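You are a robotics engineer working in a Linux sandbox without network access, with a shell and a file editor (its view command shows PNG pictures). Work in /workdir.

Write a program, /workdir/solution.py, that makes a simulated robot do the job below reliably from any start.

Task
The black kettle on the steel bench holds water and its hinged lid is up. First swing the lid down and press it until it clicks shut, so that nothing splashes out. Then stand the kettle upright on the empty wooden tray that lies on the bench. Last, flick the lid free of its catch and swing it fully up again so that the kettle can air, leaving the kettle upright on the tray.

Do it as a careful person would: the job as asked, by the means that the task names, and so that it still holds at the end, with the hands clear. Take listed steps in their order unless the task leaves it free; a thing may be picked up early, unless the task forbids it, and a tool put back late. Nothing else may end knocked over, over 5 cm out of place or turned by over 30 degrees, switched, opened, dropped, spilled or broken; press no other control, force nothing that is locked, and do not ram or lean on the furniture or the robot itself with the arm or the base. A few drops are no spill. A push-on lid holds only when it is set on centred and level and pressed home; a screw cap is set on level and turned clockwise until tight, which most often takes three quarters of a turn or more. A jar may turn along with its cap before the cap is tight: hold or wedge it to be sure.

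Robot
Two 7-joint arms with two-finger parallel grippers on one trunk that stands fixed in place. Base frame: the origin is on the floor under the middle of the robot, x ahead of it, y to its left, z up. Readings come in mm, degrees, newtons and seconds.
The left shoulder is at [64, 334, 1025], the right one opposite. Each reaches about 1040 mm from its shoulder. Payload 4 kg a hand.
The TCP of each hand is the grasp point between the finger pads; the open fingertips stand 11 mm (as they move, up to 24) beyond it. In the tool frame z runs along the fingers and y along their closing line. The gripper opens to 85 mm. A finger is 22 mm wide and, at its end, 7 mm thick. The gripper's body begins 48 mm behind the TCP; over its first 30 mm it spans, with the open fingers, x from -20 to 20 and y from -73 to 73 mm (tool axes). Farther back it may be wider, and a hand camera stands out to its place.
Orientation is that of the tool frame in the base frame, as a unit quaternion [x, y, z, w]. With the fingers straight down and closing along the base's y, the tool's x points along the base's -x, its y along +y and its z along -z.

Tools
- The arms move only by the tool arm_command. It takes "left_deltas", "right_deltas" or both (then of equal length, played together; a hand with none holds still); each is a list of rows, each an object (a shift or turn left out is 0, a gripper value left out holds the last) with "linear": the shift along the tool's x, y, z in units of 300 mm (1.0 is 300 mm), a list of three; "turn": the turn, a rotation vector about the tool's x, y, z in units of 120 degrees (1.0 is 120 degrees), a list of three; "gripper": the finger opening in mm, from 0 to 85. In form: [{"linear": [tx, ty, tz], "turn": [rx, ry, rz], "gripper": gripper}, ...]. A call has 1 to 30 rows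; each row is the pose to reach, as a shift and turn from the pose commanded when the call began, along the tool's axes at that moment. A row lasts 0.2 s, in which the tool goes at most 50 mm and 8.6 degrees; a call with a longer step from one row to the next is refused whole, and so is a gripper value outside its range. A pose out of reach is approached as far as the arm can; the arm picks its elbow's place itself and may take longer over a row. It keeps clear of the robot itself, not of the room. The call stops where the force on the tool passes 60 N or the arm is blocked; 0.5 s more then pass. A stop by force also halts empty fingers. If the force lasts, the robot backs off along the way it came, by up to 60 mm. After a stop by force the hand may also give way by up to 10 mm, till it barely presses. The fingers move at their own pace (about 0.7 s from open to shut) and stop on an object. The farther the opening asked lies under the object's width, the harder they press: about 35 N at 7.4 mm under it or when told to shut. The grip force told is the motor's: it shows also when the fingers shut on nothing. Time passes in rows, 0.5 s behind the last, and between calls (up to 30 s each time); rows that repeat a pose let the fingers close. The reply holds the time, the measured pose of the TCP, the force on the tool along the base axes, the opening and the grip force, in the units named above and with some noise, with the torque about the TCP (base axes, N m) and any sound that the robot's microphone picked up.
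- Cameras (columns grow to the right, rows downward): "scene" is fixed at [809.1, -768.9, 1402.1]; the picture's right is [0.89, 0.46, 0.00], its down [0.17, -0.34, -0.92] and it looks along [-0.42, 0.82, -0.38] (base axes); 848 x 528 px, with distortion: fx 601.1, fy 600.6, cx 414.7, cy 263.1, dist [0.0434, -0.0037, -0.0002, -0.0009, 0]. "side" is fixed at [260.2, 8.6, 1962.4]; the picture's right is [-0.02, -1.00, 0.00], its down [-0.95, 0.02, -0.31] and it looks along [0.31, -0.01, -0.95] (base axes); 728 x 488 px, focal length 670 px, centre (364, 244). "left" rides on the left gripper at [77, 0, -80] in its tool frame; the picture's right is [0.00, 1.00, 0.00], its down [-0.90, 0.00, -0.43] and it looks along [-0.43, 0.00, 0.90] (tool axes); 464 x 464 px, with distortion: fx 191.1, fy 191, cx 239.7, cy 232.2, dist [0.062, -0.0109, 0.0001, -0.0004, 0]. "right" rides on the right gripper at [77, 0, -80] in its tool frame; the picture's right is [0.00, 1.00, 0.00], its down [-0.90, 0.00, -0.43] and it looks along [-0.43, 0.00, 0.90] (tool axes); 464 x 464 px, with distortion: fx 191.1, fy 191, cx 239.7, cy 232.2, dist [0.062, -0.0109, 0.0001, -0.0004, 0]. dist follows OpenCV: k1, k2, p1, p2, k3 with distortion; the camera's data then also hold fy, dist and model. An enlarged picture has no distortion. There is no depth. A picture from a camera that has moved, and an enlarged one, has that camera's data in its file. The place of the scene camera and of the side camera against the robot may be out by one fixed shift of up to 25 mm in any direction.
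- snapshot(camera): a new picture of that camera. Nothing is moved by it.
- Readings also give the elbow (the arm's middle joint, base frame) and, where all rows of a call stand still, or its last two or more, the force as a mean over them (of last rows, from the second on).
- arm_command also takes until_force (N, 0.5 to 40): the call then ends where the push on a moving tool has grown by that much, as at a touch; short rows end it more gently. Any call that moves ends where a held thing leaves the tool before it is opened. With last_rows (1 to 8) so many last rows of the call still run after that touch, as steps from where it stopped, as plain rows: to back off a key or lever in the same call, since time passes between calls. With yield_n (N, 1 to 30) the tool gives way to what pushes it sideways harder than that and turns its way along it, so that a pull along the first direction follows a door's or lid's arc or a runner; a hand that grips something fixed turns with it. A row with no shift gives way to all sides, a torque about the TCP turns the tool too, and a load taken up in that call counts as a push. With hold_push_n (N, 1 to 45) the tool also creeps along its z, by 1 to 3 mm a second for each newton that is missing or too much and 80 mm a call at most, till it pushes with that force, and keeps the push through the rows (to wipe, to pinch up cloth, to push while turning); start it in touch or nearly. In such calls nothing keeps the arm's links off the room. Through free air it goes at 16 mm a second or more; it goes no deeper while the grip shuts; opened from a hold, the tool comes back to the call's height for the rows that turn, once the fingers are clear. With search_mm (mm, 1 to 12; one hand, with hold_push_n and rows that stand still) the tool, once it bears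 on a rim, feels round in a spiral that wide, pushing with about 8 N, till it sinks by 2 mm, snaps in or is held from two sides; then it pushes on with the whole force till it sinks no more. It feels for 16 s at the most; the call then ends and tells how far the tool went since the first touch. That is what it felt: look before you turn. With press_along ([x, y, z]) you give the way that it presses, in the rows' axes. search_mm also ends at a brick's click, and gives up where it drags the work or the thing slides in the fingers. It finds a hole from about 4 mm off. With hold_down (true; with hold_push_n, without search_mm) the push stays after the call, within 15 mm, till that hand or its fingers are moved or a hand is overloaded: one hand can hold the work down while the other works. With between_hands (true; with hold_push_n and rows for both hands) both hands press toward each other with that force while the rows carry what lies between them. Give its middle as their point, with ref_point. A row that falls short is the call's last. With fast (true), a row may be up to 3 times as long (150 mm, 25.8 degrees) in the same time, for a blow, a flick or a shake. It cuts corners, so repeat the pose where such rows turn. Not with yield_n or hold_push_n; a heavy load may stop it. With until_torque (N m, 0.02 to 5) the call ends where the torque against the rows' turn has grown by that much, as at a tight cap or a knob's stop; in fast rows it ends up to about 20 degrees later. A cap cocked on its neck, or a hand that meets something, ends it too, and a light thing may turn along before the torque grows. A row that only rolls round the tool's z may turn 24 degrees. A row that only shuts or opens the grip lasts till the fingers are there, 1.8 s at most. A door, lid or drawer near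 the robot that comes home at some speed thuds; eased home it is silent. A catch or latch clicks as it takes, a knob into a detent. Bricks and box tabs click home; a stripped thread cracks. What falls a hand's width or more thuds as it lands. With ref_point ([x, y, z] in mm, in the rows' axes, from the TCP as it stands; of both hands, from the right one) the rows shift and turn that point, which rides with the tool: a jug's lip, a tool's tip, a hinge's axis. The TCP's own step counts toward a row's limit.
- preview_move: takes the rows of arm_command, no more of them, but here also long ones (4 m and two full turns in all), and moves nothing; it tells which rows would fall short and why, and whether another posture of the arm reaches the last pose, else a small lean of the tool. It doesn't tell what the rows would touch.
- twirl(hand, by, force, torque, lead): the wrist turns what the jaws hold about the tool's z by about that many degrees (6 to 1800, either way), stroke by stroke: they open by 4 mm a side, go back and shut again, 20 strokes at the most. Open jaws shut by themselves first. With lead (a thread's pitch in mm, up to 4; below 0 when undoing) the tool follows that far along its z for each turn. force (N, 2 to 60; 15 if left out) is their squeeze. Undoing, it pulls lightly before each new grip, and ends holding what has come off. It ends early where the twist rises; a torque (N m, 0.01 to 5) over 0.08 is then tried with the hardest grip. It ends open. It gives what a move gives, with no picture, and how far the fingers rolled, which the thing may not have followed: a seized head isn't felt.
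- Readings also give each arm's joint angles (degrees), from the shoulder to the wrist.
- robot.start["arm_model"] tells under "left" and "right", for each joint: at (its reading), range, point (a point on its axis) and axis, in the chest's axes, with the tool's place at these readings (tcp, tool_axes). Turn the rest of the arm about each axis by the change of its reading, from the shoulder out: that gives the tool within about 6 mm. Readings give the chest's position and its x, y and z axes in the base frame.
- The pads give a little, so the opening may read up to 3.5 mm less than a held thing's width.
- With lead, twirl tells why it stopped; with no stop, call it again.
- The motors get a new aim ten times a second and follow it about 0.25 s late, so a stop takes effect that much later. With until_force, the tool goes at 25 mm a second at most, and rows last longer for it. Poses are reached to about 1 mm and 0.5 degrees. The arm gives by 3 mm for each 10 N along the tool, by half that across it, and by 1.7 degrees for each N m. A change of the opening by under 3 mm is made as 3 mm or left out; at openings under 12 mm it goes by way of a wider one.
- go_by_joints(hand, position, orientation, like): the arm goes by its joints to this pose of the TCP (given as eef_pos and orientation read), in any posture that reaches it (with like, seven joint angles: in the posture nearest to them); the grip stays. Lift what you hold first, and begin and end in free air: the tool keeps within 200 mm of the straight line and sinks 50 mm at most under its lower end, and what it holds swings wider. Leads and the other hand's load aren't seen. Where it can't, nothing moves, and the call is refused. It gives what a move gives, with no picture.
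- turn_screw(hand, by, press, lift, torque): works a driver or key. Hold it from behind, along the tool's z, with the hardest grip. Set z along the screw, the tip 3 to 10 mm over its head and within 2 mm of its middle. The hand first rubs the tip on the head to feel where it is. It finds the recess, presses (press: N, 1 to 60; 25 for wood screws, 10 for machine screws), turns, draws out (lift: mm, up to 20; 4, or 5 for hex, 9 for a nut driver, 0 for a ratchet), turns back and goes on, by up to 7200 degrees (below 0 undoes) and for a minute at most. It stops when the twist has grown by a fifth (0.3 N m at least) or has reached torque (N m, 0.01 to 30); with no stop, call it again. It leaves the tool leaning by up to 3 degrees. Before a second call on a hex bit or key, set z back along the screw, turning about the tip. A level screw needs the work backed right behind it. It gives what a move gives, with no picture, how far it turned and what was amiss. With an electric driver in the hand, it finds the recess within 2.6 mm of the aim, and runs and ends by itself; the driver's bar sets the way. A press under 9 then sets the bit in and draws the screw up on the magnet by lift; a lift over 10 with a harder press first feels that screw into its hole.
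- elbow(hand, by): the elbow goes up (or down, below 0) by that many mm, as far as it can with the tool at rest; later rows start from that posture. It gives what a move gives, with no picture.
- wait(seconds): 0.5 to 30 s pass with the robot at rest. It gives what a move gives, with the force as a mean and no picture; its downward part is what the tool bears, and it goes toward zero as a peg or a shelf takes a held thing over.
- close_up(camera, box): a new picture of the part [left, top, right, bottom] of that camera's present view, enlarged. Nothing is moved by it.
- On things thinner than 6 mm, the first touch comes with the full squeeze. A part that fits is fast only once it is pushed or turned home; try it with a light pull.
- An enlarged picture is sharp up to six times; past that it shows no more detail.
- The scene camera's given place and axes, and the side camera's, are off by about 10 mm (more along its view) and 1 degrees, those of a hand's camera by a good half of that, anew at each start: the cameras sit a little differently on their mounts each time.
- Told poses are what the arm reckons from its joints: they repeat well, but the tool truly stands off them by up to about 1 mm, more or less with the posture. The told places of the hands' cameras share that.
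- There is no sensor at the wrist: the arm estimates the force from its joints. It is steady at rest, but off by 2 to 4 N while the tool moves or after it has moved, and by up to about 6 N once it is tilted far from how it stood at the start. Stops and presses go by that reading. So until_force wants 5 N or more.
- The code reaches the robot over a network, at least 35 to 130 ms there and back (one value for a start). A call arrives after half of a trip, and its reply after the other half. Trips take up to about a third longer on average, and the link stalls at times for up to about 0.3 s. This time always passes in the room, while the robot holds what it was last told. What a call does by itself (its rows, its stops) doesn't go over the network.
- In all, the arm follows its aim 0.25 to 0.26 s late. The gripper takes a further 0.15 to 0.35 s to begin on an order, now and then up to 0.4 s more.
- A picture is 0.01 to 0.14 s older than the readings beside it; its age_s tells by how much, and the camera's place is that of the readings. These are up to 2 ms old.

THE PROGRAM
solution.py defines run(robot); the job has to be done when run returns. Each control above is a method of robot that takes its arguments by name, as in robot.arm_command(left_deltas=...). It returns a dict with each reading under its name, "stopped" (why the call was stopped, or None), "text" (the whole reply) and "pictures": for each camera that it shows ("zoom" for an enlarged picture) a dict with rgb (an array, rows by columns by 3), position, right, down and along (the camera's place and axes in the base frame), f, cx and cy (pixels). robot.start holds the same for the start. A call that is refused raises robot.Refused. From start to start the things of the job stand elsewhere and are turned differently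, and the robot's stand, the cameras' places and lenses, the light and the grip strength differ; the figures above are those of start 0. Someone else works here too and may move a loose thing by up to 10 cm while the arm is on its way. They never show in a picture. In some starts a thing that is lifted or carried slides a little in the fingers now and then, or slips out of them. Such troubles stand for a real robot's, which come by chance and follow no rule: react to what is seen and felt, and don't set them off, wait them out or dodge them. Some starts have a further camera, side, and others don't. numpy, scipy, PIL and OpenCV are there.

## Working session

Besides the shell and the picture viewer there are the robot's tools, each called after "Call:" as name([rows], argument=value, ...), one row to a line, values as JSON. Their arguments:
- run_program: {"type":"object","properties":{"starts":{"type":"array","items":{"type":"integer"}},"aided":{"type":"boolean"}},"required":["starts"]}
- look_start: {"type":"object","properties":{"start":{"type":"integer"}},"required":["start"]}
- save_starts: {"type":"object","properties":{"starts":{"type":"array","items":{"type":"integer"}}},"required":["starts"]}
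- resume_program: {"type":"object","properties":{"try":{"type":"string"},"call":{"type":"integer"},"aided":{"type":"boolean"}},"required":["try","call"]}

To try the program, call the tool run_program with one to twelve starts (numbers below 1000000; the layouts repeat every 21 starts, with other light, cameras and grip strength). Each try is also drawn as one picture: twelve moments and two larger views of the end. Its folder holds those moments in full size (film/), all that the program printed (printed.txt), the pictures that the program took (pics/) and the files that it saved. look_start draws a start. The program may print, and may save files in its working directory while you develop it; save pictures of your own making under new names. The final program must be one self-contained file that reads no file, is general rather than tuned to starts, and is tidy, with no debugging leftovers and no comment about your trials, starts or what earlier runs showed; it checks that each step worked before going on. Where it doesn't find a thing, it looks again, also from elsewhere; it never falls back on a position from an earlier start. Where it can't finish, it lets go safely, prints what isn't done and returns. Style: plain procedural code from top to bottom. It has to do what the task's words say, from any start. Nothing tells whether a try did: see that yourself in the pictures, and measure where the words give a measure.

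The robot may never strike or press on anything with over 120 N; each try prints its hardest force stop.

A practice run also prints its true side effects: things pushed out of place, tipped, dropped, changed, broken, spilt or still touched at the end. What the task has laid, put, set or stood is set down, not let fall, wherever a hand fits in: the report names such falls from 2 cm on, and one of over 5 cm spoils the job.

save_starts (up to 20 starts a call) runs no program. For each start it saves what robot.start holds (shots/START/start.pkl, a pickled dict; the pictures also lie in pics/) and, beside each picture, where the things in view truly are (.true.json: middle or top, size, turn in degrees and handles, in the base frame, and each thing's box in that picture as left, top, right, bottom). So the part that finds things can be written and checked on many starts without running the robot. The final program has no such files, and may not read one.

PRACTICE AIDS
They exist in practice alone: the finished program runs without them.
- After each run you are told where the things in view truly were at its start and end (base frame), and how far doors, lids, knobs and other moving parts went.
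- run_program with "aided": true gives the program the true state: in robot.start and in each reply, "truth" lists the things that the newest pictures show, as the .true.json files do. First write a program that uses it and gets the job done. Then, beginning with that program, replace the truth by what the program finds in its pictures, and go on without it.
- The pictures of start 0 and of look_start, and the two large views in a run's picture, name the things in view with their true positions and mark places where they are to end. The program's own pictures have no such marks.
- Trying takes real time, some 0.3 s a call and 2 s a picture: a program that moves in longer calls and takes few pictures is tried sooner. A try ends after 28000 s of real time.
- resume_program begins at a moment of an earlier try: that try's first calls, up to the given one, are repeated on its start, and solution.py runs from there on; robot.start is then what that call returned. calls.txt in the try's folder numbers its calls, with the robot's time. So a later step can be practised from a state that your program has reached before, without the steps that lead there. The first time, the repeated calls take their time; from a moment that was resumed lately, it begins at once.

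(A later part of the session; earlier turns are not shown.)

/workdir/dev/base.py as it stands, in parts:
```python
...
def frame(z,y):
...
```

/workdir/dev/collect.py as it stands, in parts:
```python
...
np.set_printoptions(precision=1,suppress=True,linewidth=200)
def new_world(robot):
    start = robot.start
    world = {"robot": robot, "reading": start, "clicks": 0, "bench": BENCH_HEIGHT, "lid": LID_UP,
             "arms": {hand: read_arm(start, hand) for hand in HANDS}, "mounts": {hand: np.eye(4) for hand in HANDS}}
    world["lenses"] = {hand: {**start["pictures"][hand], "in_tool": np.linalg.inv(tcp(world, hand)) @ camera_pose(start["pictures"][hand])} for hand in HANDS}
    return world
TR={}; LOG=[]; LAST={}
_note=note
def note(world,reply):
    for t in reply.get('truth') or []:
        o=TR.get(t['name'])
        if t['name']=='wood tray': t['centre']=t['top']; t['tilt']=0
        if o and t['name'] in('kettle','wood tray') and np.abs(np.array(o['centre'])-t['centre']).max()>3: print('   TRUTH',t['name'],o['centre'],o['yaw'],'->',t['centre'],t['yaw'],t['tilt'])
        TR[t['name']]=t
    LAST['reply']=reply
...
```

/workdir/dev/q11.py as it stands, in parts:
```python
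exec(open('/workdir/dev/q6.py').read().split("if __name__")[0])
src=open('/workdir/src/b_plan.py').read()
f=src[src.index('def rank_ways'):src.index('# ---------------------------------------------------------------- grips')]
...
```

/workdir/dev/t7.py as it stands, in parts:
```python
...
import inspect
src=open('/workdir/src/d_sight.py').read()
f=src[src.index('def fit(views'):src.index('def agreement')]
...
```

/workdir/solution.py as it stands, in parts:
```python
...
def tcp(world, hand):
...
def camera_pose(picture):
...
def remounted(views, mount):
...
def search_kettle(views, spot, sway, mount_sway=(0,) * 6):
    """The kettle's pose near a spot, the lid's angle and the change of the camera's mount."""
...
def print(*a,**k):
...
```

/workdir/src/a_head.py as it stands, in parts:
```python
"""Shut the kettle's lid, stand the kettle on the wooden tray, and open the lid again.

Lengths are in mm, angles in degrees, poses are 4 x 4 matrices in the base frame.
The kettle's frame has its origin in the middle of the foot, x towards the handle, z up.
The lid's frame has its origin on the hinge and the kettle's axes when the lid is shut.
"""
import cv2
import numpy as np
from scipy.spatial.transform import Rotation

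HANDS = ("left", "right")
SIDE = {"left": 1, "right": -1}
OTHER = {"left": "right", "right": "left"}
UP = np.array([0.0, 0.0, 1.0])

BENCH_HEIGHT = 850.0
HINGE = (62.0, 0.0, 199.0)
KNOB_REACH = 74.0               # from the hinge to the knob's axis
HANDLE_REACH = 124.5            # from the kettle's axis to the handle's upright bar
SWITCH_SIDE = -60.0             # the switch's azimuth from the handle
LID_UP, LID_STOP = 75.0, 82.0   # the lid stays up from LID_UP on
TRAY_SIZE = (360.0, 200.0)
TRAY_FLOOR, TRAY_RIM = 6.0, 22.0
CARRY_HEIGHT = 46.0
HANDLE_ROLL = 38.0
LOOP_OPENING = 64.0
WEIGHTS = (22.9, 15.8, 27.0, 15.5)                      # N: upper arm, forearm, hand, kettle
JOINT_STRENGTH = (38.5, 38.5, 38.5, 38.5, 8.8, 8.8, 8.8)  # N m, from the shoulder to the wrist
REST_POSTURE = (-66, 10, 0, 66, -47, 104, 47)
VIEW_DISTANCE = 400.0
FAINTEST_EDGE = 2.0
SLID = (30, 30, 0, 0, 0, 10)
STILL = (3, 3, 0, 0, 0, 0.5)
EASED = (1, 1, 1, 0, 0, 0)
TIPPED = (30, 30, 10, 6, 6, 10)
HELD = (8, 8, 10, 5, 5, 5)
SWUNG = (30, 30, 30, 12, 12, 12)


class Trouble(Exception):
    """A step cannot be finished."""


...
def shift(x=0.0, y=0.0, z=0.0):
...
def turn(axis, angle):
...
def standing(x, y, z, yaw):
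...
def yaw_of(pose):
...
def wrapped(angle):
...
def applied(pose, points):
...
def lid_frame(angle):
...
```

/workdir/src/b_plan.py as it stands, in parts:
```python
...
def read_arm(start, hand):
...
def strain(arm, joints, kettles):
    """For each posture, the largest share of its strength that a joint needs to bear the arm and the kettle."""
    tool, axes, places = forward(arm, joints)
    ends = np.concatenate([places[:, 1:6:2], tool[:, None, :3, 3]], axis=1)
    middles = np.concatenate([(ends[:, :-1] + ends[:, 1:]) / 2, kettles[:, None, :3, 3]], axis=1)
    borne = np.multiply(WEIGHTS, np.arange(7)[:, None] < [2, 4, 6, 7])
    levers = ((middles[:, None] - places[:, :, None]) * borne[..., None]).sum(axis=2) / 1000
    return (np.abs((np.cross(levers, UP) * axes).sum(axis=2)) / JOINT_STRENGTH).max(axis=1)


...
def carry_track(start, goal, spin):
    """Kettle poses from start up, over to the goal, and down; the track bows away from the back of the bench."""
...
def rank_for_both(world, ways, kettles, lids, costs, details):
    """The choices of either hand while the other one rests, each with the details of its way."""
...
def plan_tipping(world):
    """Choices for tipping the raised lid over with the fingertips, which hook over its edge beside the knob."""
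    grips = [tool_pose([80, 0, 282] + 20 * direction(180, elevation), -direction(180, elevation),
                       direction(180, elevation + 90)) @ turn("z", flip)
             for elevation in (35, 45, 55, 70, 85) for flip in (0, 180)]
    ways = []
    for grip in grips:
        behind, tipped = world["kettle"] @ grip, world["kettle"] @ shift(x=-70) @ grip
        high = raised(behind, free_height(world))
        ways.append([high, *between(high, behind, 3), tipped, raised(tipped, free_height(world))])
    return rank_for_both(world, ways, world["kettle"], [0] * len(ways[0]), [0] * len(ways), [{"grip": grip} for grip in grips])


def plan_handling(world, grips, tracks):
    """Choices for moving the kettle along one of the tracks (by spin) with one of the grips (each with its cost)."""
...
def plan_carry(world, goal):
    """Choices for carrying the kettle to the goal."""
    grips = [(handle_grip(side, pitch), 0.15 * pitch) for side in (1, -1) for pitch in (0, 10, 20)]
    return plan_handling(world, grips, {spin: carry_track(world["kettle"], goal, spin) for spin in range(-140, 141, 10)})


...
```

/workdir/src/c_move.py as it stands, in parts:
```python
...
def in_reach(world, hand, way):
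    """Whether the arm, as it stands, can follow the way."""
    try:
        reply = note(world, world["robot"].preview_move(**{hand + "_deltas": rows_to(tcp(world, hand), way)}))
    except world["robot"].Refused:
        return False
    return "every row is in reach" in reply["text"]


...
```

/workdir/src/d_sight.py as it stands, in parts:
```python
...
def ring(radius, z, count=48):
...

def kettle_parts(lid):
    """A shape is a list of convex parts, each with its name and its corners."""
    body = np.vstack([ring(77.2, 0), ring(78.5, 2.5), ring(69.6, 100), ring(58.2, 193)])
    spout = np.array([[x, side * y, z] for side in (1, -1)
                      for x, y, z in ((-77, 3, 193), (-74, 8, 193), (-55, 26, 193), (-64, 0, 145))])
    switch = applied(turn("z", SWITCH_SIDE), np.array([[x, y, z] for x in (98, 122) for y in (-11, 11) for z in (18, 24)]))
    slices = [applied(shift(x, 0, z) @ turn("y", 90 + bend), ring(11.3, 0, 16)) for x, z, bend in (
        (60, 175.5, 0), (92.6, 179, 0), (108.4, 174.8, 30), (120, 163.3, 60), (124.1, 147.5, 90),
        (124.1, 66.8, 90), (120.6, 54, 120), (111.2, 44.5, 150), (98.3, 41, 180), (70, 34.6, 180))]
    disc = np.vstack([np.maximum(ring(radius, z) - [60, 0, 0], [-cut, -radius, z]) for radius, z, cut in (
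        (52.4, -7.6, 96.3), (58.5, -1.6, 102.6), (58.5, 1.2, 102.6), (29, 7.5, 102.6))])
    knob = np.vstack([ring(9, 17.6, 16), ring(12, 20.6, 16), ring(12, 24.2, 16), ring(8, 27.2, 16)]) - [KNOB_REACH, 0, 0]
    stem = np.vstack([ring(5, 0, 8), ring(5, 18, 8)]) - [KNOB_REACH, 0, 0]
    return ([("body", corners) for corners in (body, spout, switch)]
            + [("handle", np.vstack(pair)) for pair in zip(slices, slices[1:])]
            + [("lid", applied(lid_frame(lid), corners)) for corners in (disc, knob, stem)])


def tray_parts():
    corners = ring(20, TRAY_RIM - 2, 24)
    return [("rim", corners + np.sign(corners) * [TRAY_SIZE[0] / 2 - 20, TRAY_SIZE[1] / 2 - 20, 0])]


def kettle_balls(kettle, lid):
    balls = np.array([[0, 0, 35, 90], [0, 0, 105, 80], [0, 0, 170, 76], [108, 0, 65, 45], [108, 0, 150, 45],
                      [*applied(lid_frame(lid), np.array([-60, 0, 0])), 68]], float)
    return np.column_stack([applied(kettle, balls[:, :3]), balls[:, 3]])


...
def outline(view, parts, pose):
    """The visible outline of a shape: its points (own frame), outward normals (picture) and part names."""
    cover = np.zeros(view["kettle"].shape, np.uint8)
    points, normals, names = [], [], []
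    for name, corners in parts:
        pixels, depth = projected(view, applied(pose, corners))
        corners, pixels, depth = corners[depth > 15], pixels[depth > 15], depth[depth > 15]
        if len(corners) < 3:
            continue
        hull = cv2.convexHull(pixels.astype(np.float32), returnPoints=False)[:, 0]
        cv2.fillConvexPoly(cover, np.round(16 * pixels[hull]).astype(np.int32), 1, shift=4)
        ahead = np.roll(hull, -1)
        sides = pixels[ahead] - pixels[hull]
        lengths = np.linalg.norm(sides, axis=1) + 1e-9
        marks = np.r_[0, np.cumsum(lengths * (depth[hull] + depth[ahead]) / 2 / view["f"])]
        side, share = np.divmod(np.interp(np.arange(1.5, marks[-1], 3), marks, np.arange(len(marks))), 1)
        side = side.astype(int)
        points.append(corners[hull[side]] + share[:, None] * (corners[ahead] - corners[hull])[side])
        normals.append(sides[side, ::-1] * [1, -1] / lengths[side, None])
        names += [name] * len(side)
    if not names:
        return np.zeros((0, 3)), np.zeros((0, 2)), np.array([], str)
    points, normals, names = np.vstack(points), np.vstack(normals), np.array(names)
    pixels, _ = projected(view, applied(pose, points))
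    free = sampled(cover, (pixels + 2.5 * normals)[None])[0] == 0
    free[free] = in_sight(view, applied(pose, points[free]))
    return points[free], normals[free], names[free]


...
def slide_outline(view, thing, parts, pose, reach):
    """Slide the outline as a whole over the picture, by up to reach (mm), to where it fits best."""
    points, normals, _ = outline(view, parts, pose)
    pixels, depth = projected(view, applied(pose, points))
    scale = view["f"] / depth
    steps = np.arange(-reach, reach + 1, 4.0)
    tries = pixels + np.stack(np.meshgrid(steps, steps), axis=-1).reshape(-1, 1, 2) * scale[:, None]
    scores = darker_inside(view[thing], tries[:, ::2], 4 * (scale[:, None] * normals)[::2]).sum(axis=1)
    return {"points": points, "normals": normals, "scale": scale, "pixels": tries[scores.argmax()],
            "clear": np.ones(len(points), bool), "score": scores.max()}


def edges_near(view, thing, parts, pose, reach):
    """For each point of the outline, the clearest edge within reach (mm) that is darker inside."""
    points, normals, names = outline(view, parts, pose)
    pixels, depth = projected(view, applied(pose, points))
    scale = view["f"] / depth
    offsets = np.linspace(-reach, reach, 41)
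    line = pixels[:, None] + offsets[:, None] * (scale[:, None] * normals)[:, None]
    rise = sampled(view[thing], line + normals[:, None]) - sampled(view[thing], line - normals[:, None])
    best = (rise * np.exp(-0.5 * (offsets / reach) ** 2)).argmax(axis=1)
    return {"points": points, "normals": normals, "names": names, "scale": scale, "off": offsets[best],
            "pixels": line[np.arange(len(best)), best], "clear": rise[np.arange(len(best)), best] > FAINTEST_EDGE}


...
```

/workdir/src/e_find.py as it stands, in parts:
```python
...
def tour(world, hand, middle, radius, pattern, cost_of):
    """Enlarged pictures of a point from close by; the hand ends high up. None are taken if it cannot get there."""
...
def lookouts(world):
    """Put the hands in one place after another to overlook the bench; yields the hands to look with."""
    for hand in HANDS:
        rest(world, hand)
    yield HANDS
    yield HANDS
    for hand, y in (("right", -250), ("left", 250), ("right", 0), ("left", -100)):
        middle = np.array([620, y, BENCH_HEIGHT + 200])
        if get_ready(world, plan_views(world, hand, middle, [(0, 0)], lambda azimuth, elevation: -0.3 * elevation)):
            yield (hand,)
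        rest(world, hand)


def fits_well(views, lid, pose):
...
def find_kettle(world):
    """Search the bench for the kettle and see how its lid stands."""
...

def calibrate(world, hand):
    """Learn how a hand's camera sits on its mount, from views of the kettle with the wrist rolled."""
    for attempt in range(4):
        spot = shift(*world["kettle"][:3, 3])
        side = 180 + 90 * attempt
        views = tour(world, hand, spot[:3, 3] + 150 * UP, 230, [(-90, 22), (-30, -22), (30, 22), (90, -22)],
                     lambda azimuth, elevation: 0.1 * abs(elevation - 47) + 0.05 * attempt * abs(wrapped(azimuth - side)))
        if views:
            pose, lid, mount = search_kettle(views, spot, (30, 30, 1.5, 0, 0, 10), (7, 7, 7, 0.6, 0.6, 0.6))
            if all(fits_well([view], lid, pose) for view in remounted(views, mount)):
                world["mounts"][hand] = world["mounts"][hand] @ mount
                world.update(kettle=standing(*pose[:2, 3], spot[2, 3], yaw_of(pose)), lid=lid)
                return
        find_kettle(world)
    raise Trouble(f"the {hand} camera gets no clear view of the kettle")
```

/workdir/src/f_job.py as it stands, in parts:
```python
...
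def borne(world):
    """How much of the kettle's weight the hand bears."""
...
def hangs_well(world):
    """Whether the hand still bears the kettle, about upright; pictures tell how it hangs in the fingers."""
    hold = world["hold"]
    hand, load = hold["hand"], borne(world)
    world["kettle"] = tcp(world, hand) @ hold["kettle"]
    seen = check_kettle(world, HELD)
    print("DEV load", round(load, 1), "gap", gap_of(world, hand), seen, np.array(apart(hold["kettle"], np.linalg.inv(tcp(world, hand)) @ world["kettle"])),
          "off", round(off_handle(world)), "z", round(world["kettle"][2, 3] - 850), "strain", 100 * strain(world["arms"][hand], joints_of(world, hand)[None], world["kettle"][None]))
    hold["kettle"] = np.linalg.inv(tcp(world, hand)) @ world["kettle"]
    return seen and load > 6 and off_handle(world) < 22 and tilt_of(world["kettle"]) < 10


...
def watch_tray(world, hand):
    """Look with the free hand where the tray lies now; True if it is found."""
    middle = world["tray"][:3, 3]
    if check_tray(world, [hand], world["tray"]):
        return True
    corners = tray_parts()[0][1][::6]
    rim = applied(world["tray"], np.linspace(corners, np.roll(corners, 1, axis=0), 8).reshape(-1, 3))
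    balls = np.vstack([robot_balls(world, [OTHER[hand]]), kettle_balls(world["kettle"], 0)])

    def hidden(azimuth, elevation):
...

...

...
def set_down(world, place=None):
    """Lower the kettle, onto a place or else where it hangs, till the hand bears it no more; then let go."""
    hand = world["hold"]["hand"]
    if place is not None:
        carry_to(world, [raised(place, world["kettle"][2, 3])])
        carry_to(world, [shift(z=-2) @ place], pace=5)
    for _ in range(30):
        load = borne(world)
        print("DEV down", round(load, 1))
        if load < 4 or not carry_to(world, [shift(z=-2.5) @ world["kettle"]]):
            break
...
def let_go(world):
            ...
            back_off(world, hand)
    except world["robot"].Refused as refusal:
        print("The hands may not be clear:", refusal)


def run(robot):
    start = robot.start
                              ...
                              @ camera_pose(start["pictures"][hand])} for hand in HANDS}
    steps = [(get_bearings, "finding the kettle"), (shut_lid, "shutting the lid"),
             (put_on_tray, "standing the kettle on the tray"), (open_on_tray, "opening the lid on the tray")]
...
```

```bash
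cd /workdir; python3 - <<'E'
p='src/c_move.py'; s=open(p).read()
s=s.replace('''    except world["robot"].Refused as refusal:
        print("DEV refused"''','''    except world["robot"].Refused:
        print("DEV refused"''')
open(p,'w').write(s)

p='src/f_job.py'; s=open(p).read()
s=s.replace('''@ world["kettle"])),
          "off"''','''@ world["kettle"])), "off"''')
s=s.replace('''    for _ in range(30):
        load = borne(world)
        print("DEV down", round(load, 1))
        if load < 4 or not carry_to''','''    for _ in range(30):
        if borne(world) < 4 or not carry_to''')
open(p,'w').write(s)

p='src/d_sight.py'; s=open(p).read()
old=s[s.index('def kettle_parts'):s.index('def kettle_balls')]
new='''def kettle_parts(lid):
    """A shape is a list of convex parts, each given by its corners."""
    body = np.vstack([ring(77.2, 0), ring(78.5, 2.5), ring(69.6, 100), ring(58.2, 193)])
    spout = np.array([[x, side * y, z] for side in (1, -1)
                      for x, y, z in ((-77, 3, 193), (-74, 8, 193), (-55, 26, 193), (-64, 0, 145))])
    switch = np.array([[x, y, z] for x in (98, 122) for y in (-11, 11) for z in (18, 24)])
    slices = [applied(shift(x, 0, z) @ turn("y", 90 + bend), ring(11.3, 0, 16)) for x, z, bend in (
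        (60, 175.5, 0), (92.6, 179, 0), (108.4, 174.8, 30), (120, 163.3, 60), (124.1, 147.5, 90),
        (124.1, 66.8, 90), (120.6, 54, 120), (111.2, 44.5, 150), (98.3, 41, 180), (70, 34.6, 180))]
    disc = np.vstack([np.maximum(ring(radius, z) - [60, 0, 0], [-cut, -radius, z]) for radius, z, cut in (
        (52.4, -7.6, 96.3), (58.5, -1.6, 102.6), (58.5, 1.2, 102.6), (29, 7.5, 102.6))])
    knob = np.vstack([ring(9, 17.6, 16), ring(12, 20.6, 16), ring(12, 24.2, 16), ring(8, 27.2, 16)])
    stem = np.vstack([ring(5, 0, 8), ring(5, 18, 8)])
    return [body, spout, applied(turn("z", SWITCH_SIDE), switch),
            *(np.vstack(pair) for pair in zip(slices, slices[1:])), applied(lid_frame(lid), disc),
            *(applied(lid_frame(lid) @ shift(x=-KNOB_REACH), corners) for corners in (knob, stem))]


def tray_parts():
    corners = ring(20, TRAY_RIM - 2, 24)
    return [corners + np.sign(corners) * [TRAY_SIZE[0] / 2 - 20, TRAY_SIZE[1] / 2 - 20, 0]]


'''
s=s.replace(old,new)
s=s.replace('''its points (own frame), outward normals (picture) and part names."""''','''its points (own frame) and their outward normals (picture)."""''')
s=s.replace('''    points, normals, names = [], [], []
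    for name, corners in parts:''','''    points, normals = [np.zeros((0, 3))], [np.zeros((0, 2))]
    for corners in parts:''')
s=s.replace('''        names += [name] * len(side)
    if not names:
        return np.zeros((0, 3)), np.zeros((0, 2)), np.array([], str)
    points, normals, names = np.vstack(points), np.vstack(normals), np.array(names)
''','''    points, normals = np.vstack(points), np.vstack(normals)
''')
s=s.replace("return points[free], normals[free], names[free]","return points[free], normals[free]")
s=s.replace("points, normals, _ = outline(","points, normals = outline(").replace("points, normals, names = outline(","points, normals = outline(")
s=s.replace('"normals": normals, "names": names, "scale"','"normals": normals, "scale"')
open(p,'w').write(s)
p='src/f_job.py'; s=open(p).read()
s=s.replace("tray_parts()[0][1][::6]","tray_parts()[0][::6]")
open(p,'w').write(s)
E
cat > dev/mk.sh <<'E'
#!/bin/bash
cd /workdir
if [ $# = 0 ]; then cat src/a_head.py <(echo;echo) src/[b-z]_*.py | grep -v '"DEV ' > solution.py
else cat src/a_head.py <(echo;echo) src/[b-z]_*.py "$@" > solution.py; fi
python3 -c "import solution" && wc -l solution.py; rm -rf __pycache__
E
dev/mk.sh; python3 dev/r1.py 023_start16:93,87; python3 -m pyflakes solution.py; python3 -m pycodestyle --max-line-length=120 solution.py | head; awk 'length>120{print FNR": "length}' solution.py; grep -n "DEV\|print(" solution.py; head -c 0 /dev/null; sed -n 108,122p solution.py
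```

```text
1383 solution.py
023_start16 93 [0.3 2.3 0.8] -0.6 tilt 19/19 (np.float64(0.8872180451127819), 1596) 0.51
023_start16 87 [ 0.5  0.6 -0.3] -0.2 tilt 1/1 (np.float64(0.8181818181818182), 1155) 0.47
381: 127
395: 121
1028: 122
1364:        print("The hands may not be clear:", refusal)
1381:            print("Not done:", ", ".join(name for _, name in steps[number:]), f"({trouble}).")
1383:    print("Done: the kettle stands on the tray with its lid up.")
def raised(pose, height):
    return shift(z=max(0.0, height - pose[2, 3])) @ pose


def lid_frame(angle):
    return shift(*HINGE) @ turn("y", angle)




# ---------------------------------------------------------------- reach and clearance

# Balls (x, y, z, radius) in the tool frame that cover the hand behind its fingers.
HAND_BALLS = np.array([[0, 42, -58, 22], [0, -42, -58, 22], [0, 0, -80, 34], [0, 0, -125, 48], [0, 0, -185, 48],
                       [0, 0, -245, 50], [77, 0, -85, 25], [58, 28, -170, 28], [58, -28, -170, 28]], float)
python3.13: No module named pyflakes
python3.13: No module named pycodestyle
```

```bash
cd /workdir; sed -i 's/cat src\/a_head.py <(echo;echo) src/cat src\/a_head.py src/g' dev/mk.sh; python3 - <<'E'
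p='src/b_plan.py'; s=open(p).read()
s=s.replace('''    return rank_for_both(world, ways, world["kettle"], [0] * len(ways[0]), [0] * len(ways), [{"grip": grip} for grip in grips])''',
'''    details = [{"grip": grip} for grip in grips]
    return rank_for_both(world, ways, world["kettle"], [0] * len(ways[0]), [0] * len(ways), details)''')
s=s.replace('''    return plan_handling(world, grips, {spin: carry_track(world["kettle"], goal, spin) for spin in range(-140, 141, 10)})''',
'''    tracks = {spin: carry_track(world["kettle"], goal, spin) for spin in range(-140, 141, 10)}
    return plan_handling(world, grips, tracks)''')
open(p,'w').write(s)
p='src/e_find.py'; s=open(p).read()
old=s[s.index('def calibrate'):]
new='''def calibrate(world, hand):
    """Learn how a hand's camera sits on its mount, from views of the kettle with the wrist rolled."""
    for attempt in range(4):
        def cost_of(azimuth, elevation):
            return 0.1 * abs(elevation - 47) + 0.05 * attempt * abs(wrapped(azimuth - 180 - 90 * attempt))

        spot = shift(*world["kettle"][:3, 3])
        views = tour(world, hand, spot[:3, 3] + 150 * UP, 230, [(-90, 22), (-30, -22), (30, 22), (90, -22)], cost_of)
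        if views:
            pose, lid, mount = search_kettle(views, spot, ON_BENCH, MOUNT_PLAY)
            if all(fits_well([view], lid, pose) for view in remounted(views, mount)):
                world["mounts"][hand] = world["mounts"][hand] @ mount
                world.update(kettle=standing(*pose[:2, 3], spot[2, 3], yaw_of(pose)), lid=lid)
                return
        find_kettle(world)
    raise Trouble(f"the {hand} camera gets no clear view of the kettle")
'''
s=s.replace(old,new)
open(p,'w').write(s)
p='src/a_head.py'; s=open(p).read()
old=s[:s.index('class Trouble')]
new='''"""Shut the kettle's lid, stand the kettle on the wooden tray, and open the lid again.

The hand cameras find kettle and tray by fitting their outlines to the pictures. Each move is chosen
among many grips by following it with the arm's model, and is checked by sight, touch or sound.

Lengths are in mm, angles in degrees, poses are 4 x 4 matrices in the base frame.
The kettle's frame has its origin in the middle of the foot, x towards the handle, z up.
The lid's frame has its origin on the hinge and the kettle's axes when the lid is shut.
"world" is a dict of all that is known so far.
"""
import cv2
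import numpy as np
from scipy.spatial.transform import Rotation

HANDS = ("left", "right")
OTHER = {"left": "right", "right": "left"}
UP = np.array([0.0, 0.0, 1.0])

# The bench, the kettle and the tray.
BENCH_HEIGHT = 850.0
HINGE = (62.0, 0.0, 199.0)
KNOB_REACH = 74.0               # from the hinge to the knob's axis
HANDLE_REACH = 124.5            # from the kettle's axis to the handle's upright bar
SWITCH_SIDE = -60.0             # the switch's azimuth from the handle
LID_UP, LID_STOP = 75.0, 82.0   # the lid stays up from LID_UP on
TRAY_SIZE = (360.0, 200.0)
TRAY_FLOOR, TRAY_RIM = 6.0, 22.0

# The robot and how it works.
WEIGHTS = (22.9, 15.8, 27.0, 15.5)                        # N: upper arm, forearm, hand, kettle
JOINT_STRENGTH = (38.5, 38.5, 38.5, 38.5, 8.8, 8.8, 8.8)  # N m, from the shoulder to the wrist
REST_POSTURE = (-66, 10, 0, 66, -47, 104, 47)
CARRY_HEIGHT = 46.0
HANDLE_ROLL = 38.0
LOOP_OPENING = 64.0
VIEW_DISTANCE = 400.0
FAINTEST_EDGE = 2.0

# Sways: how far a pose may be off along and about x, y and z when it is fitted to pictures.
STILL = (3, 3, 0, 0, 0, 0.5)
EASED = (1, 1, 1, 0, 0, 0)
SLID = (30, 30, 0, 0, 0, 10)
ON_BENCH = (30, 30, 1.5, 0, 0, 10)
TIPPED = (30, 30, 10, 6, 6, 10)
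HELD = (8, 8, 10, 5, 5, 5)
SWUNG = (30, 30, 30, 12, 12, 12)
MOUNT_PLAY = (7, 7, 7, 0.6, 0.6, 0.6)


'''
s=s.replace(old,new)
open(p,'w').write(s)
E
grep -n "SIDE\[" src/*.py; dev/mk.sh; cat > dev/lint.py <<'E'
import ast,re,collections
s=open('/workdir/solution.py').read(); t=ast.parse(s)
loads=collections.Counter(n.id for n in ast.walk(t) if isinstance(n,ast.Name) and isinstance(n.ctx,ast.Load))
top=set()
for n in t.body:
    names=[n.name] if isinstance(n,(ast.FunctionDef,ast.ClassDef)) else [x.id for x in ast.walk(n) if isinstance(x,ast.Name) and isinstance(x.ctx,ast.Store)] if isinstance(n,ast.Assign) else []
    top|=set(names)
    for k in names:
        if not loads[k]: print('unused',k)
import builtins
for f in t.body:
    if isinstance(f,ast.FunctionDef):
        st={n.id for n in ast.walk(f) if isinstance(n,ast.Name) and isinstance(n.ctx,ast.Store)}|{a.arg for n in ast.walk(f) if isinstance(n,ast.arguments) for a in n.args+[x for x in (n.kwarg,n.vararg) if x]}|{n.name for n in ast.walk(f) if isinstance(n,(ast.FunctionDef,ast.ExceptHandler)) and n is not f and n.name}
        ld={n.id for n in ast.walk(f) if isinstance(n,ast.Name) and isinstance(n.ctx,ast.Load)}
        if st-ld-{'_'}: print(f.name,'unused',st-ld-{'_'})
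        u=ld-st-top-set(dir(builtins))-{'np','cv2','Rotation'}
        if u: print(f.name,'undefined',u)
        if st&top: print(f.name,'shadows',st&top)
for i,l in enumerate(s.split('\n'),1):
    if len(l)>120: print('long',i)
print('blank runs',[s[:m.start()].count('\n') for m in re.finditer(r'\n{4,}',s)])
E
python3 dev/lint.py
```

```text
1394 solution.py
unused run
strain shadows {'borne'}
lookouts unused {'azimuth'}
set_down unused {'hand'}
blank runs []
```

```bash
cd /workdir; python3 - <<'E'
p='src/b_plan.py'; s=open(p).read()
s=s.replace("    borne = np.multiply(WEIGHTS","    weights = np.multiply(WEIGHTS").replace("* borne[..., None])","* weights[..., None])")
open(p,'w').write(s)
p='src/e_find.py'; s=open(p).read()
s=s.replace("lambda azimuth, elevation: -0.3 * elevation","lambda _, elevation: -0.3 * elevation")
open(p,'w').write(s)
p='src/f_job.py'; s=open(p).read()
s=s.replace('''then let go."""
    hand = world["hold"]["hand"]
''','''then let go."""
''')
old=s[s.index('def run(robot)'):s.index('    steps = [')]
new='''def new_world(robot):
    """What is known at the outset. Until the kettle is found, its entry only keeps the arms high over the bench."""
    start = robot.start
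    world = {"robot": robot, "reading": start, "clicks": 0, "failed": [], "hold": None,
             "kettle": shift(600, 0, BENCH_HEIGHT), "lid": LID_UP,
             "arms": {hand: read_arm(start, hand) for hand in HANDS}, "mounts": {hand: np.eye(4) for hand in HANDS}}
    world["lenses"] = {hand: {**start["pictures"][hand], "in_tool": np.linalg.inv(tcp(world, hand))
                              @ camera_pose(start["pictures"][hand])} for hand in HANDS}
    return world


def run(robot):
    world = new_world(robot)
'''
s=s.replace(old,new)
open(p,'w').write(s)
E
dev/mk.sh; python3 dev/lint.py; sed -n '/^# -* reaching/,$p' solution.py
```

```text
1399 solution.py
unused run
blank runs []
# ---------------------------------------------------------------- reaching

def reach_for(world, choice, grip, opening):
    """Bring the open fingers to a grip (kettle frame), looking again on the way; False if things have changed."""
    hand, way, planned, clicks = choice["hand"], choice["way"], world["kettle"] @ grip, world["clicks"]

    def unchanged(near_hand=None):
        return check_kettle(world, SLID, near_hand) and apart(world["kettle"] @ grip, planned)[0] < 20

    set_fingers(world, hand, opening)
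    if (unchanged() and move(world, hand, way[1:2])
            and unchanged() and move(world, hand, way[2:3])
            and unchanged(hand) and move(world, hand, [world["kettle"] @ grip @ shift(z=-40)], pace=15)
            and unchanged(hand) and move(world, hand, [world["kettle"] @ grip], pace=15)
            and world["clicks"] == clicks):
        return True
    world["failed"].append(choice)
    return False


def back_off(world, hand, distance=70):
    """Draw a hand that holds nothing back along its fingers and raise it."""
    if tcp(world, hand)[2, 3] < BENCH_HEIGHT + 395:
        back = tcp(world, hand) @ shift(z=-distance)
        move(world, hand, [back], pace=20)
        move(world, hand, [raised(back, free_height(world))])


# ---------------------------------------------------------------- the lid

def swing_lid(world, choice, end):
    """Take the lid by its knob and swing it to that angle; shut, it is pressed home. True if that was done."""
    hand, grip = choice["hand"], choice["grip"]
    done = reach_for(world, choice, lid_frame(world["lid"]) @ grip, 50)
    if done:
        set_fingers(world, hand, 20)
        done = 21 < gap_of(world, hand) < 28
    if done:
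        hold = np.linalg.inv(world["kettle"] @ lid_frame(world["lid"])) @ tcp(world, hand)
        angles = np.linspace(world["lid"], end, 21)[1:]
        done = move(world, hand, [world["kettle"] @ lid_frame(angle) @ hold for angle in angles])
        world["lid"] = LID_STOP if end else 0
    if done and end == 0:
        move(world, hand, [shift(z=-12) @ tcp(world, hand)], pace=3, until_force=11)
    set_fingers(world, hand, 50)
    back_off(world, hand)
    return done


def tip_lid(world):
    """Tip the raised lid over with the fingertips, so that it swings down."""
    choice, planned = get_ready(world, plan_tipping(world)), world["kettle"]
    if choice:
        hand = choice["hand"]
        set_fingers(world, hand, 50)
        if check_kettle(world, SLID) and max(apart(world["kettle"], planned)) < 7:
            move(world, hand, choice["way"][1:], pace=10)
            world["lid"] = 0
        back_off(world, hand)


def shut_lid(world):
    """Shut the lid; unless it was both pressed and heard to click, it is pressed once more."""
    world["clicks"] = 0
    for _ in range(6):
        was_up = world["lid"] > 0
        choice = get_ready(world, plan_lid(world, 0))
        pressed = bool(choice) and swing_lid(world, choice, 0)
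        if was_up and not choice:
            tip_lid(world)
        take_stock(world)
        signs = (pressed, world["clicks"] > 0)
        if world["lid"] == 0 and (all(signs) if was_up else any(signs)):
            return
    raise Trouble("the lid would not shut")


# ---------------------------------------------------------------- choosing how to move the kettle

def tray_middle(world):
    return world["tray"][:3, 3] + TRAY_FLOOR * UP


def stopover(world):
    """The free place on the bench that both hands reach most easily."""
    nearest = min(world["kettle"][0, 3], world["tray"][0, 3], 575)
    places = np.array([(nearest + x, y, BENCH_HEIGHT) for x in (0, 40, 80) for y in range(-340, 341, 20)])
    clear = [beside_tray(world, place) > 140 for place in places]
    reach = np.max([np.linalg.norm(places - arm["points"][1], axis=1) for arm in world["arms"].values()], axis=0)
    return places[np.where(clear, reach, np.inf).argmin()]


def looking_ahead(world, choices, plan_next):
    """Rate choices for moving the kettle together with the step that is to follow; best first."""
    later, best = {}, np.inf
    for choice in choices:
        if choice["spin"] not in later and choice["cost"] + 8 < best and len(later) < 12:
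            following = plan_next({**world, "kettle": choice["track"][-1]})
            later[choice["spin"]] = following[0]["cost"] if following else np.inf
            best = min(best, choice["cost"] + later[choice["spin"]])
    rated = [{**choice, "cost": choice["cost"] + later.get(choice["spin"], np.inf)} for choice in choices]
    return sorted((choice for choice in rated if choice["cost"] < np.inf), key=lambda choice: choice["cost"])


def plan_onto_tray(world):
    return plan_carry(world, tray_middle(world))


def next_moves(world, attempt):
    """Yields ways to get the kettle on towards the tray, the more direct first, each as an action and its choices."""
    direct = looking_ahead(world, plan_onto_tray(world), lambda there: plan_lid(there, LID_STOP))
    yield carry, [choice for choice in direct if choice["cost"] < 24 + 8 * attempt]
    turns = plan_turn(world)
    limit = direct[0]["cost"] if direct else np.inf
    yield turn_round, [choice for choice in looking_ahead(world, turns, plan_onto_tray) if choice["cost"] < limit]
    yield carry, direct
    place = stopover(world)
    yield carry, looking_ahead(world, plan_carry(world, place), plan_onto_tray)
    yield turn_round, looking_ahead(world, turns, lambda there: plan_carry(there, place))


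# ---------------------------------------------------------------- moving the kettle

def turn_round(world, choice):
    """Pinch the handle from above and turn the kettle where it stands."""
    hand = choice["hand"]
    if reach_for(world, choice, choice["grip"], 50):
        set_fingers(world, hand, 0)
        if 19 < gap_of(world, hand) < 28:
            hold = np.linalg.inv(world["kettle"]) @ tcp(world, hand)
            angles = np.linspace(0, choice["spin"], 19)[1:]
            move(world, hand, [world["kettle"] @ turn("z", angle) @ hold for angle in angles], pace=30)
            world["kettle"] = world["kettle"] @ turn("z", choice["spin"])
        set_fingers(world, hand, 50)
    back_off(world, hand)


def carry_to(world, poses, pace=18):
    """Move the kettle that is being held through these poses."""
    hand, in_hand = world["hold"]["hand"], world["hold"]["kettle"]
    done = move(world, hand, [pose @ np.linalg.inv(in_hand) for pose in poses], pace)
    world["kettle"] = tcp(world, hand) @ in_hand
    return done


def borne(world):
    """How much of the kettle's weight the hand bears."""
    return load_on(world, world["hold"]["hand"]) - world["hold"]["empty"]


def off_handle(world):
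    """How far the hand is from its place on the handle."""
    return apart(world["kettle"] @ world["hold"]["grip"], tcp(world, world["hold"]["hand"]))[0]


def hangs_well(world):
    """Whether the hand still bears the kettle, about upright; pictures tell how it hangs in the fingers."""
    hold = world["hold"]
    hand, load = hold["hand"], borne(world)
    world["kettle"] = tcp(world, hand) @ hold["kettle"]
    seen = check_kettle(world, HELD)
    hold["kettle"] = np.linalg.inv(tcp(world, hand)) @ world["kettle"]
    return seen and load > 6 and off_handle(world) < 22 and tilt_of(world["kettle"]) < 10


def can_carry_to(world, place):
    """Whether the arm, as it stands, can bring the kettle over a place near by."""
    hand, in_hand = world["hold"]["hand"], world["hold"]["kettle"]
    arm, kettle = world["arms"][hand], raised(place, world["kettle"][2, 3])
    joints, reached = inverse(arm, joints_of(world, hand)[None], (kettle @ np.linalg.inv(in_hand))[None], 8)
    return reached[0] and strain(arm, joints, kettle[None])[0] < 0.975


def watch_tray(world, hand):
    """Look with the free hand where the tray lies now; True if it is found."""
    middle = world["tray"][:3, 3]
    if check_tray(world, [hand], world["tray"]):
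        return True
    corners = tray_parts()[0][::6]
    rim = applied(world["tray"], np.linspace(corners, np.roll(corners, 1, axis=0), 8).reshape(-1, 3))
    balls = np.vstack([robot_balls(world, [OTHER[hand]]), kettle_balls(world["kettle"], 0)])

    def hidden(azimuth, elevation):
        return 30 * np.mean(~unhidden(middle + VIEW_DISTANCE * direction(azimuth, elevation), rim, balls))

    for choice in plan_views(world, hand, middle + 100 * UP, [(0, 0)], hidden)[:3]:
        if travel(world, hand, choice["way"][0], choice["posture"]):
            break
    return search_tray(world, [hand])


def free_place(world):
    """The nearest place on the carried kettle's track that lies well clear of the tray."""
    track = world["hold"]["track"]
    clear = [track[0]] + [pose for pose in track if beside_tray(world, pose[:3, 3]) > 200]
    return upright(world, min(clear, key=lambda pose: apart(pose, world["kettle"])[0]))


def release(world):
    """Open the fingers and draw them out through the middle of the handle's loop, till the kettle stays behind."""
    hand, grip = world["hold"]["hand"], world["hold"]["grip"]
    set_fingers(world, hand, LOOP_OPENING)
    for _ in range(3):
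        if off_handle(world) < 45:
            world["kettle"] = upright(world, world["kettle"])
            move(world, hand, [world["kettle"] @ grip], pace=5)
            if check_kettle(world, HELD) and off_handle(world) < 45:
                move(world, hand, [world["kettle"] @ grip], pace=5)
        move(world, hand, [tcp(world, hand) @ shift(z=-65)], pace=15)
        if not check_kettle(world, HELD) or off_handle(world) > 45:
            break
    world.update(kettle=upright(world, world["kettle"]), hold=None)
    back_off(world, hand, 0)


def set_down(world, place=None):
    """Lower the kettle, onto a place or else where it hangs, till the hand bears it no more; then let go."""
    if place is not None:
        carry_to(world, [raised(place, world["kettle"][2, 3])])
        carry_to(world, [shift(z=-2) @ place], pace=5)
    for _ in range(30):
        if borne(world) < 4 or not carry_to(world, [shift(z=-2.5) @ world["kettle"]]):
            break
    release(world)


def bring_over(world, track):
    """Carry the held kettle along its track; gives the place to set it down, or None if it does not hang well."""
    for part, pace in ((track[1:2], 8), (track[1:5], 18), (track[4:-1], 18)):
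        arrived = carry_to(world, part, pace)
        if not hangs_well(world):
            return None
        if not arrived:
            return free_place(world)
    if track[-1][2, 3] == BENCH_HEIGHT:
        return track[-1]
    found = watch_tray(world, OTHER[world["hold"]["hand"]])
    if not hangs_well(world):
        return None
    goal = standing(*tray_middle(world), yaw_of(track[-1]))
    return goal if found and can_carry_to(world, goal) else free_place(world)


def carry(world, choice):
    """Take the kettle by its handle and carry it; where that goes wrong, it is set down on the way."""
    hand, goal = choice["hand"], choice["track"][-1]
    if not reach_for(world, choice, choice["grip"], LOOP_OPENING):
        back_off(world, hand)
        return
    empty = load_on(world, hand)
    set_fingers(world, hand, 42)
    track = carry_track(world["kettle"], goal[:3, 3], choice["spin"])
    world["hold"] = {"hand": hand, "grip": choice["grip"], "empty": empty, "track": track,
                     "kettle": np.linalg.inv(tcp(world, hand)) @ world["kettle"]}
    place = bring_over(world, track) if 43.5 < gap_of(world, hand) < 58 else None
    if place is None:
        world["failed"].append(choice)
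    set_down(world, place)


def stands_on_tray(world):
    """Look at kettle and tray: whether the one stands flat on the other's floor."""
    find_tray(world)
    return (on_tray(world, world["kettle"][:3, 3]) < [70, 16]).all() and tilt_of(world["kettle"]) < 3


def move_on(world, attempt):
    """With its lid shut, move the kettle on towards the tray's middle."""
    if world["lid"]:
        shut_lid(world)
    for action, choices in next_moves(world, attempt):
        choice = get_ready(world, choices)
        if choice:
            action(world, choice)
            break
    take_stock(world)


def put_on_tray(world):
    for attempt in range(8):
        if stands_on_tray(world):
            return
        move_on(world, attempt)
    if not stands_on_tray(world):
        raise Trouble("the kettle could not be brought onto the tray")


# ---------------------------------------------------------------- the job

def get_bearings(world):
    """Raise the hands, find the kettle and set both cameras right."""
    for hand in HANDS:
        move(world, hand, [raised(tcp(world, hand), BENCH_HEIGHT + 385)])
    find_kettle(world)
    for hand in HANDS:
        rest(world, OTHER[hand])
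        calibrate(world, hand)


def open_on_tray(world):
    """Swing the lid fully up, and see that the kettle still stands on the tray."""
    for attempt in range(6):
        choice = get_ready(world, plan_lid(world, LID_STOP + 1))
        if choice:
            swing_lid(world, choice, LID_STOP + 1)
            take_stock(world)
        else:
            move_on(world, attempt)
        put_on_tray(world)
        if world["lid"] == LID_STOP:
            return
    raise Trouble("the lid would not open fully")


def let_go(world):
    """Set down what is held and get the hands clear."""
    try:
        if world["hold"]:
            set_down(world)
        for hand in HANDS:
            if gap_of(world, hand) < 45:
                set_fingers(world, hand, 50)
            back_off(world, hand)
    except world["robot"].Refused as refusal:
        print("The hands may not be clear:", refusal)


def new_world(robot):
    """What is known at the outset. Until the kettle is found, its entry only keeps the arms high over the bench."""
    start = robot.start
    world = {"robot": robot, "reading": start, "clicks": 0, "failed": [], "hold": None,
             "kettle": shift(600, 0, BENCH_HEIGHT), "lid": LID_UP,
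             "arms": {hand: read_arm(start, hand) for hand in HANDS}, "mounts": {hand: np.eye(4) for hand in HANDS}}
    world["lenses"] = {hand: {**start["pictures"][hand], "in_tool": np.linalg.inv(tcp(world, hand))
                              @ camera_pose(start["pictures"][hand])} for hand in HANDS}
    return world


def run(robot):
    world = new_world(robot)
    steps = [(get_bearings, "finding the kettle"), (shut_lid, "shutting the lid"),
             (put_on_tray, "standing the kettle on the tray"), (open_on_tray, "opening the lid on the tray")]
    for number, (step, _) in enumerate(steps):
        try:
            step(world)
        except (Trouble, robot.Refused) as trouble:
            let_go(world)
            print("Not done:", ", ".join(name for _, name in steps[number:]), f"({trouble}).")
            return
    print("Done: the kettle stands on the tray with its lid up.")
```

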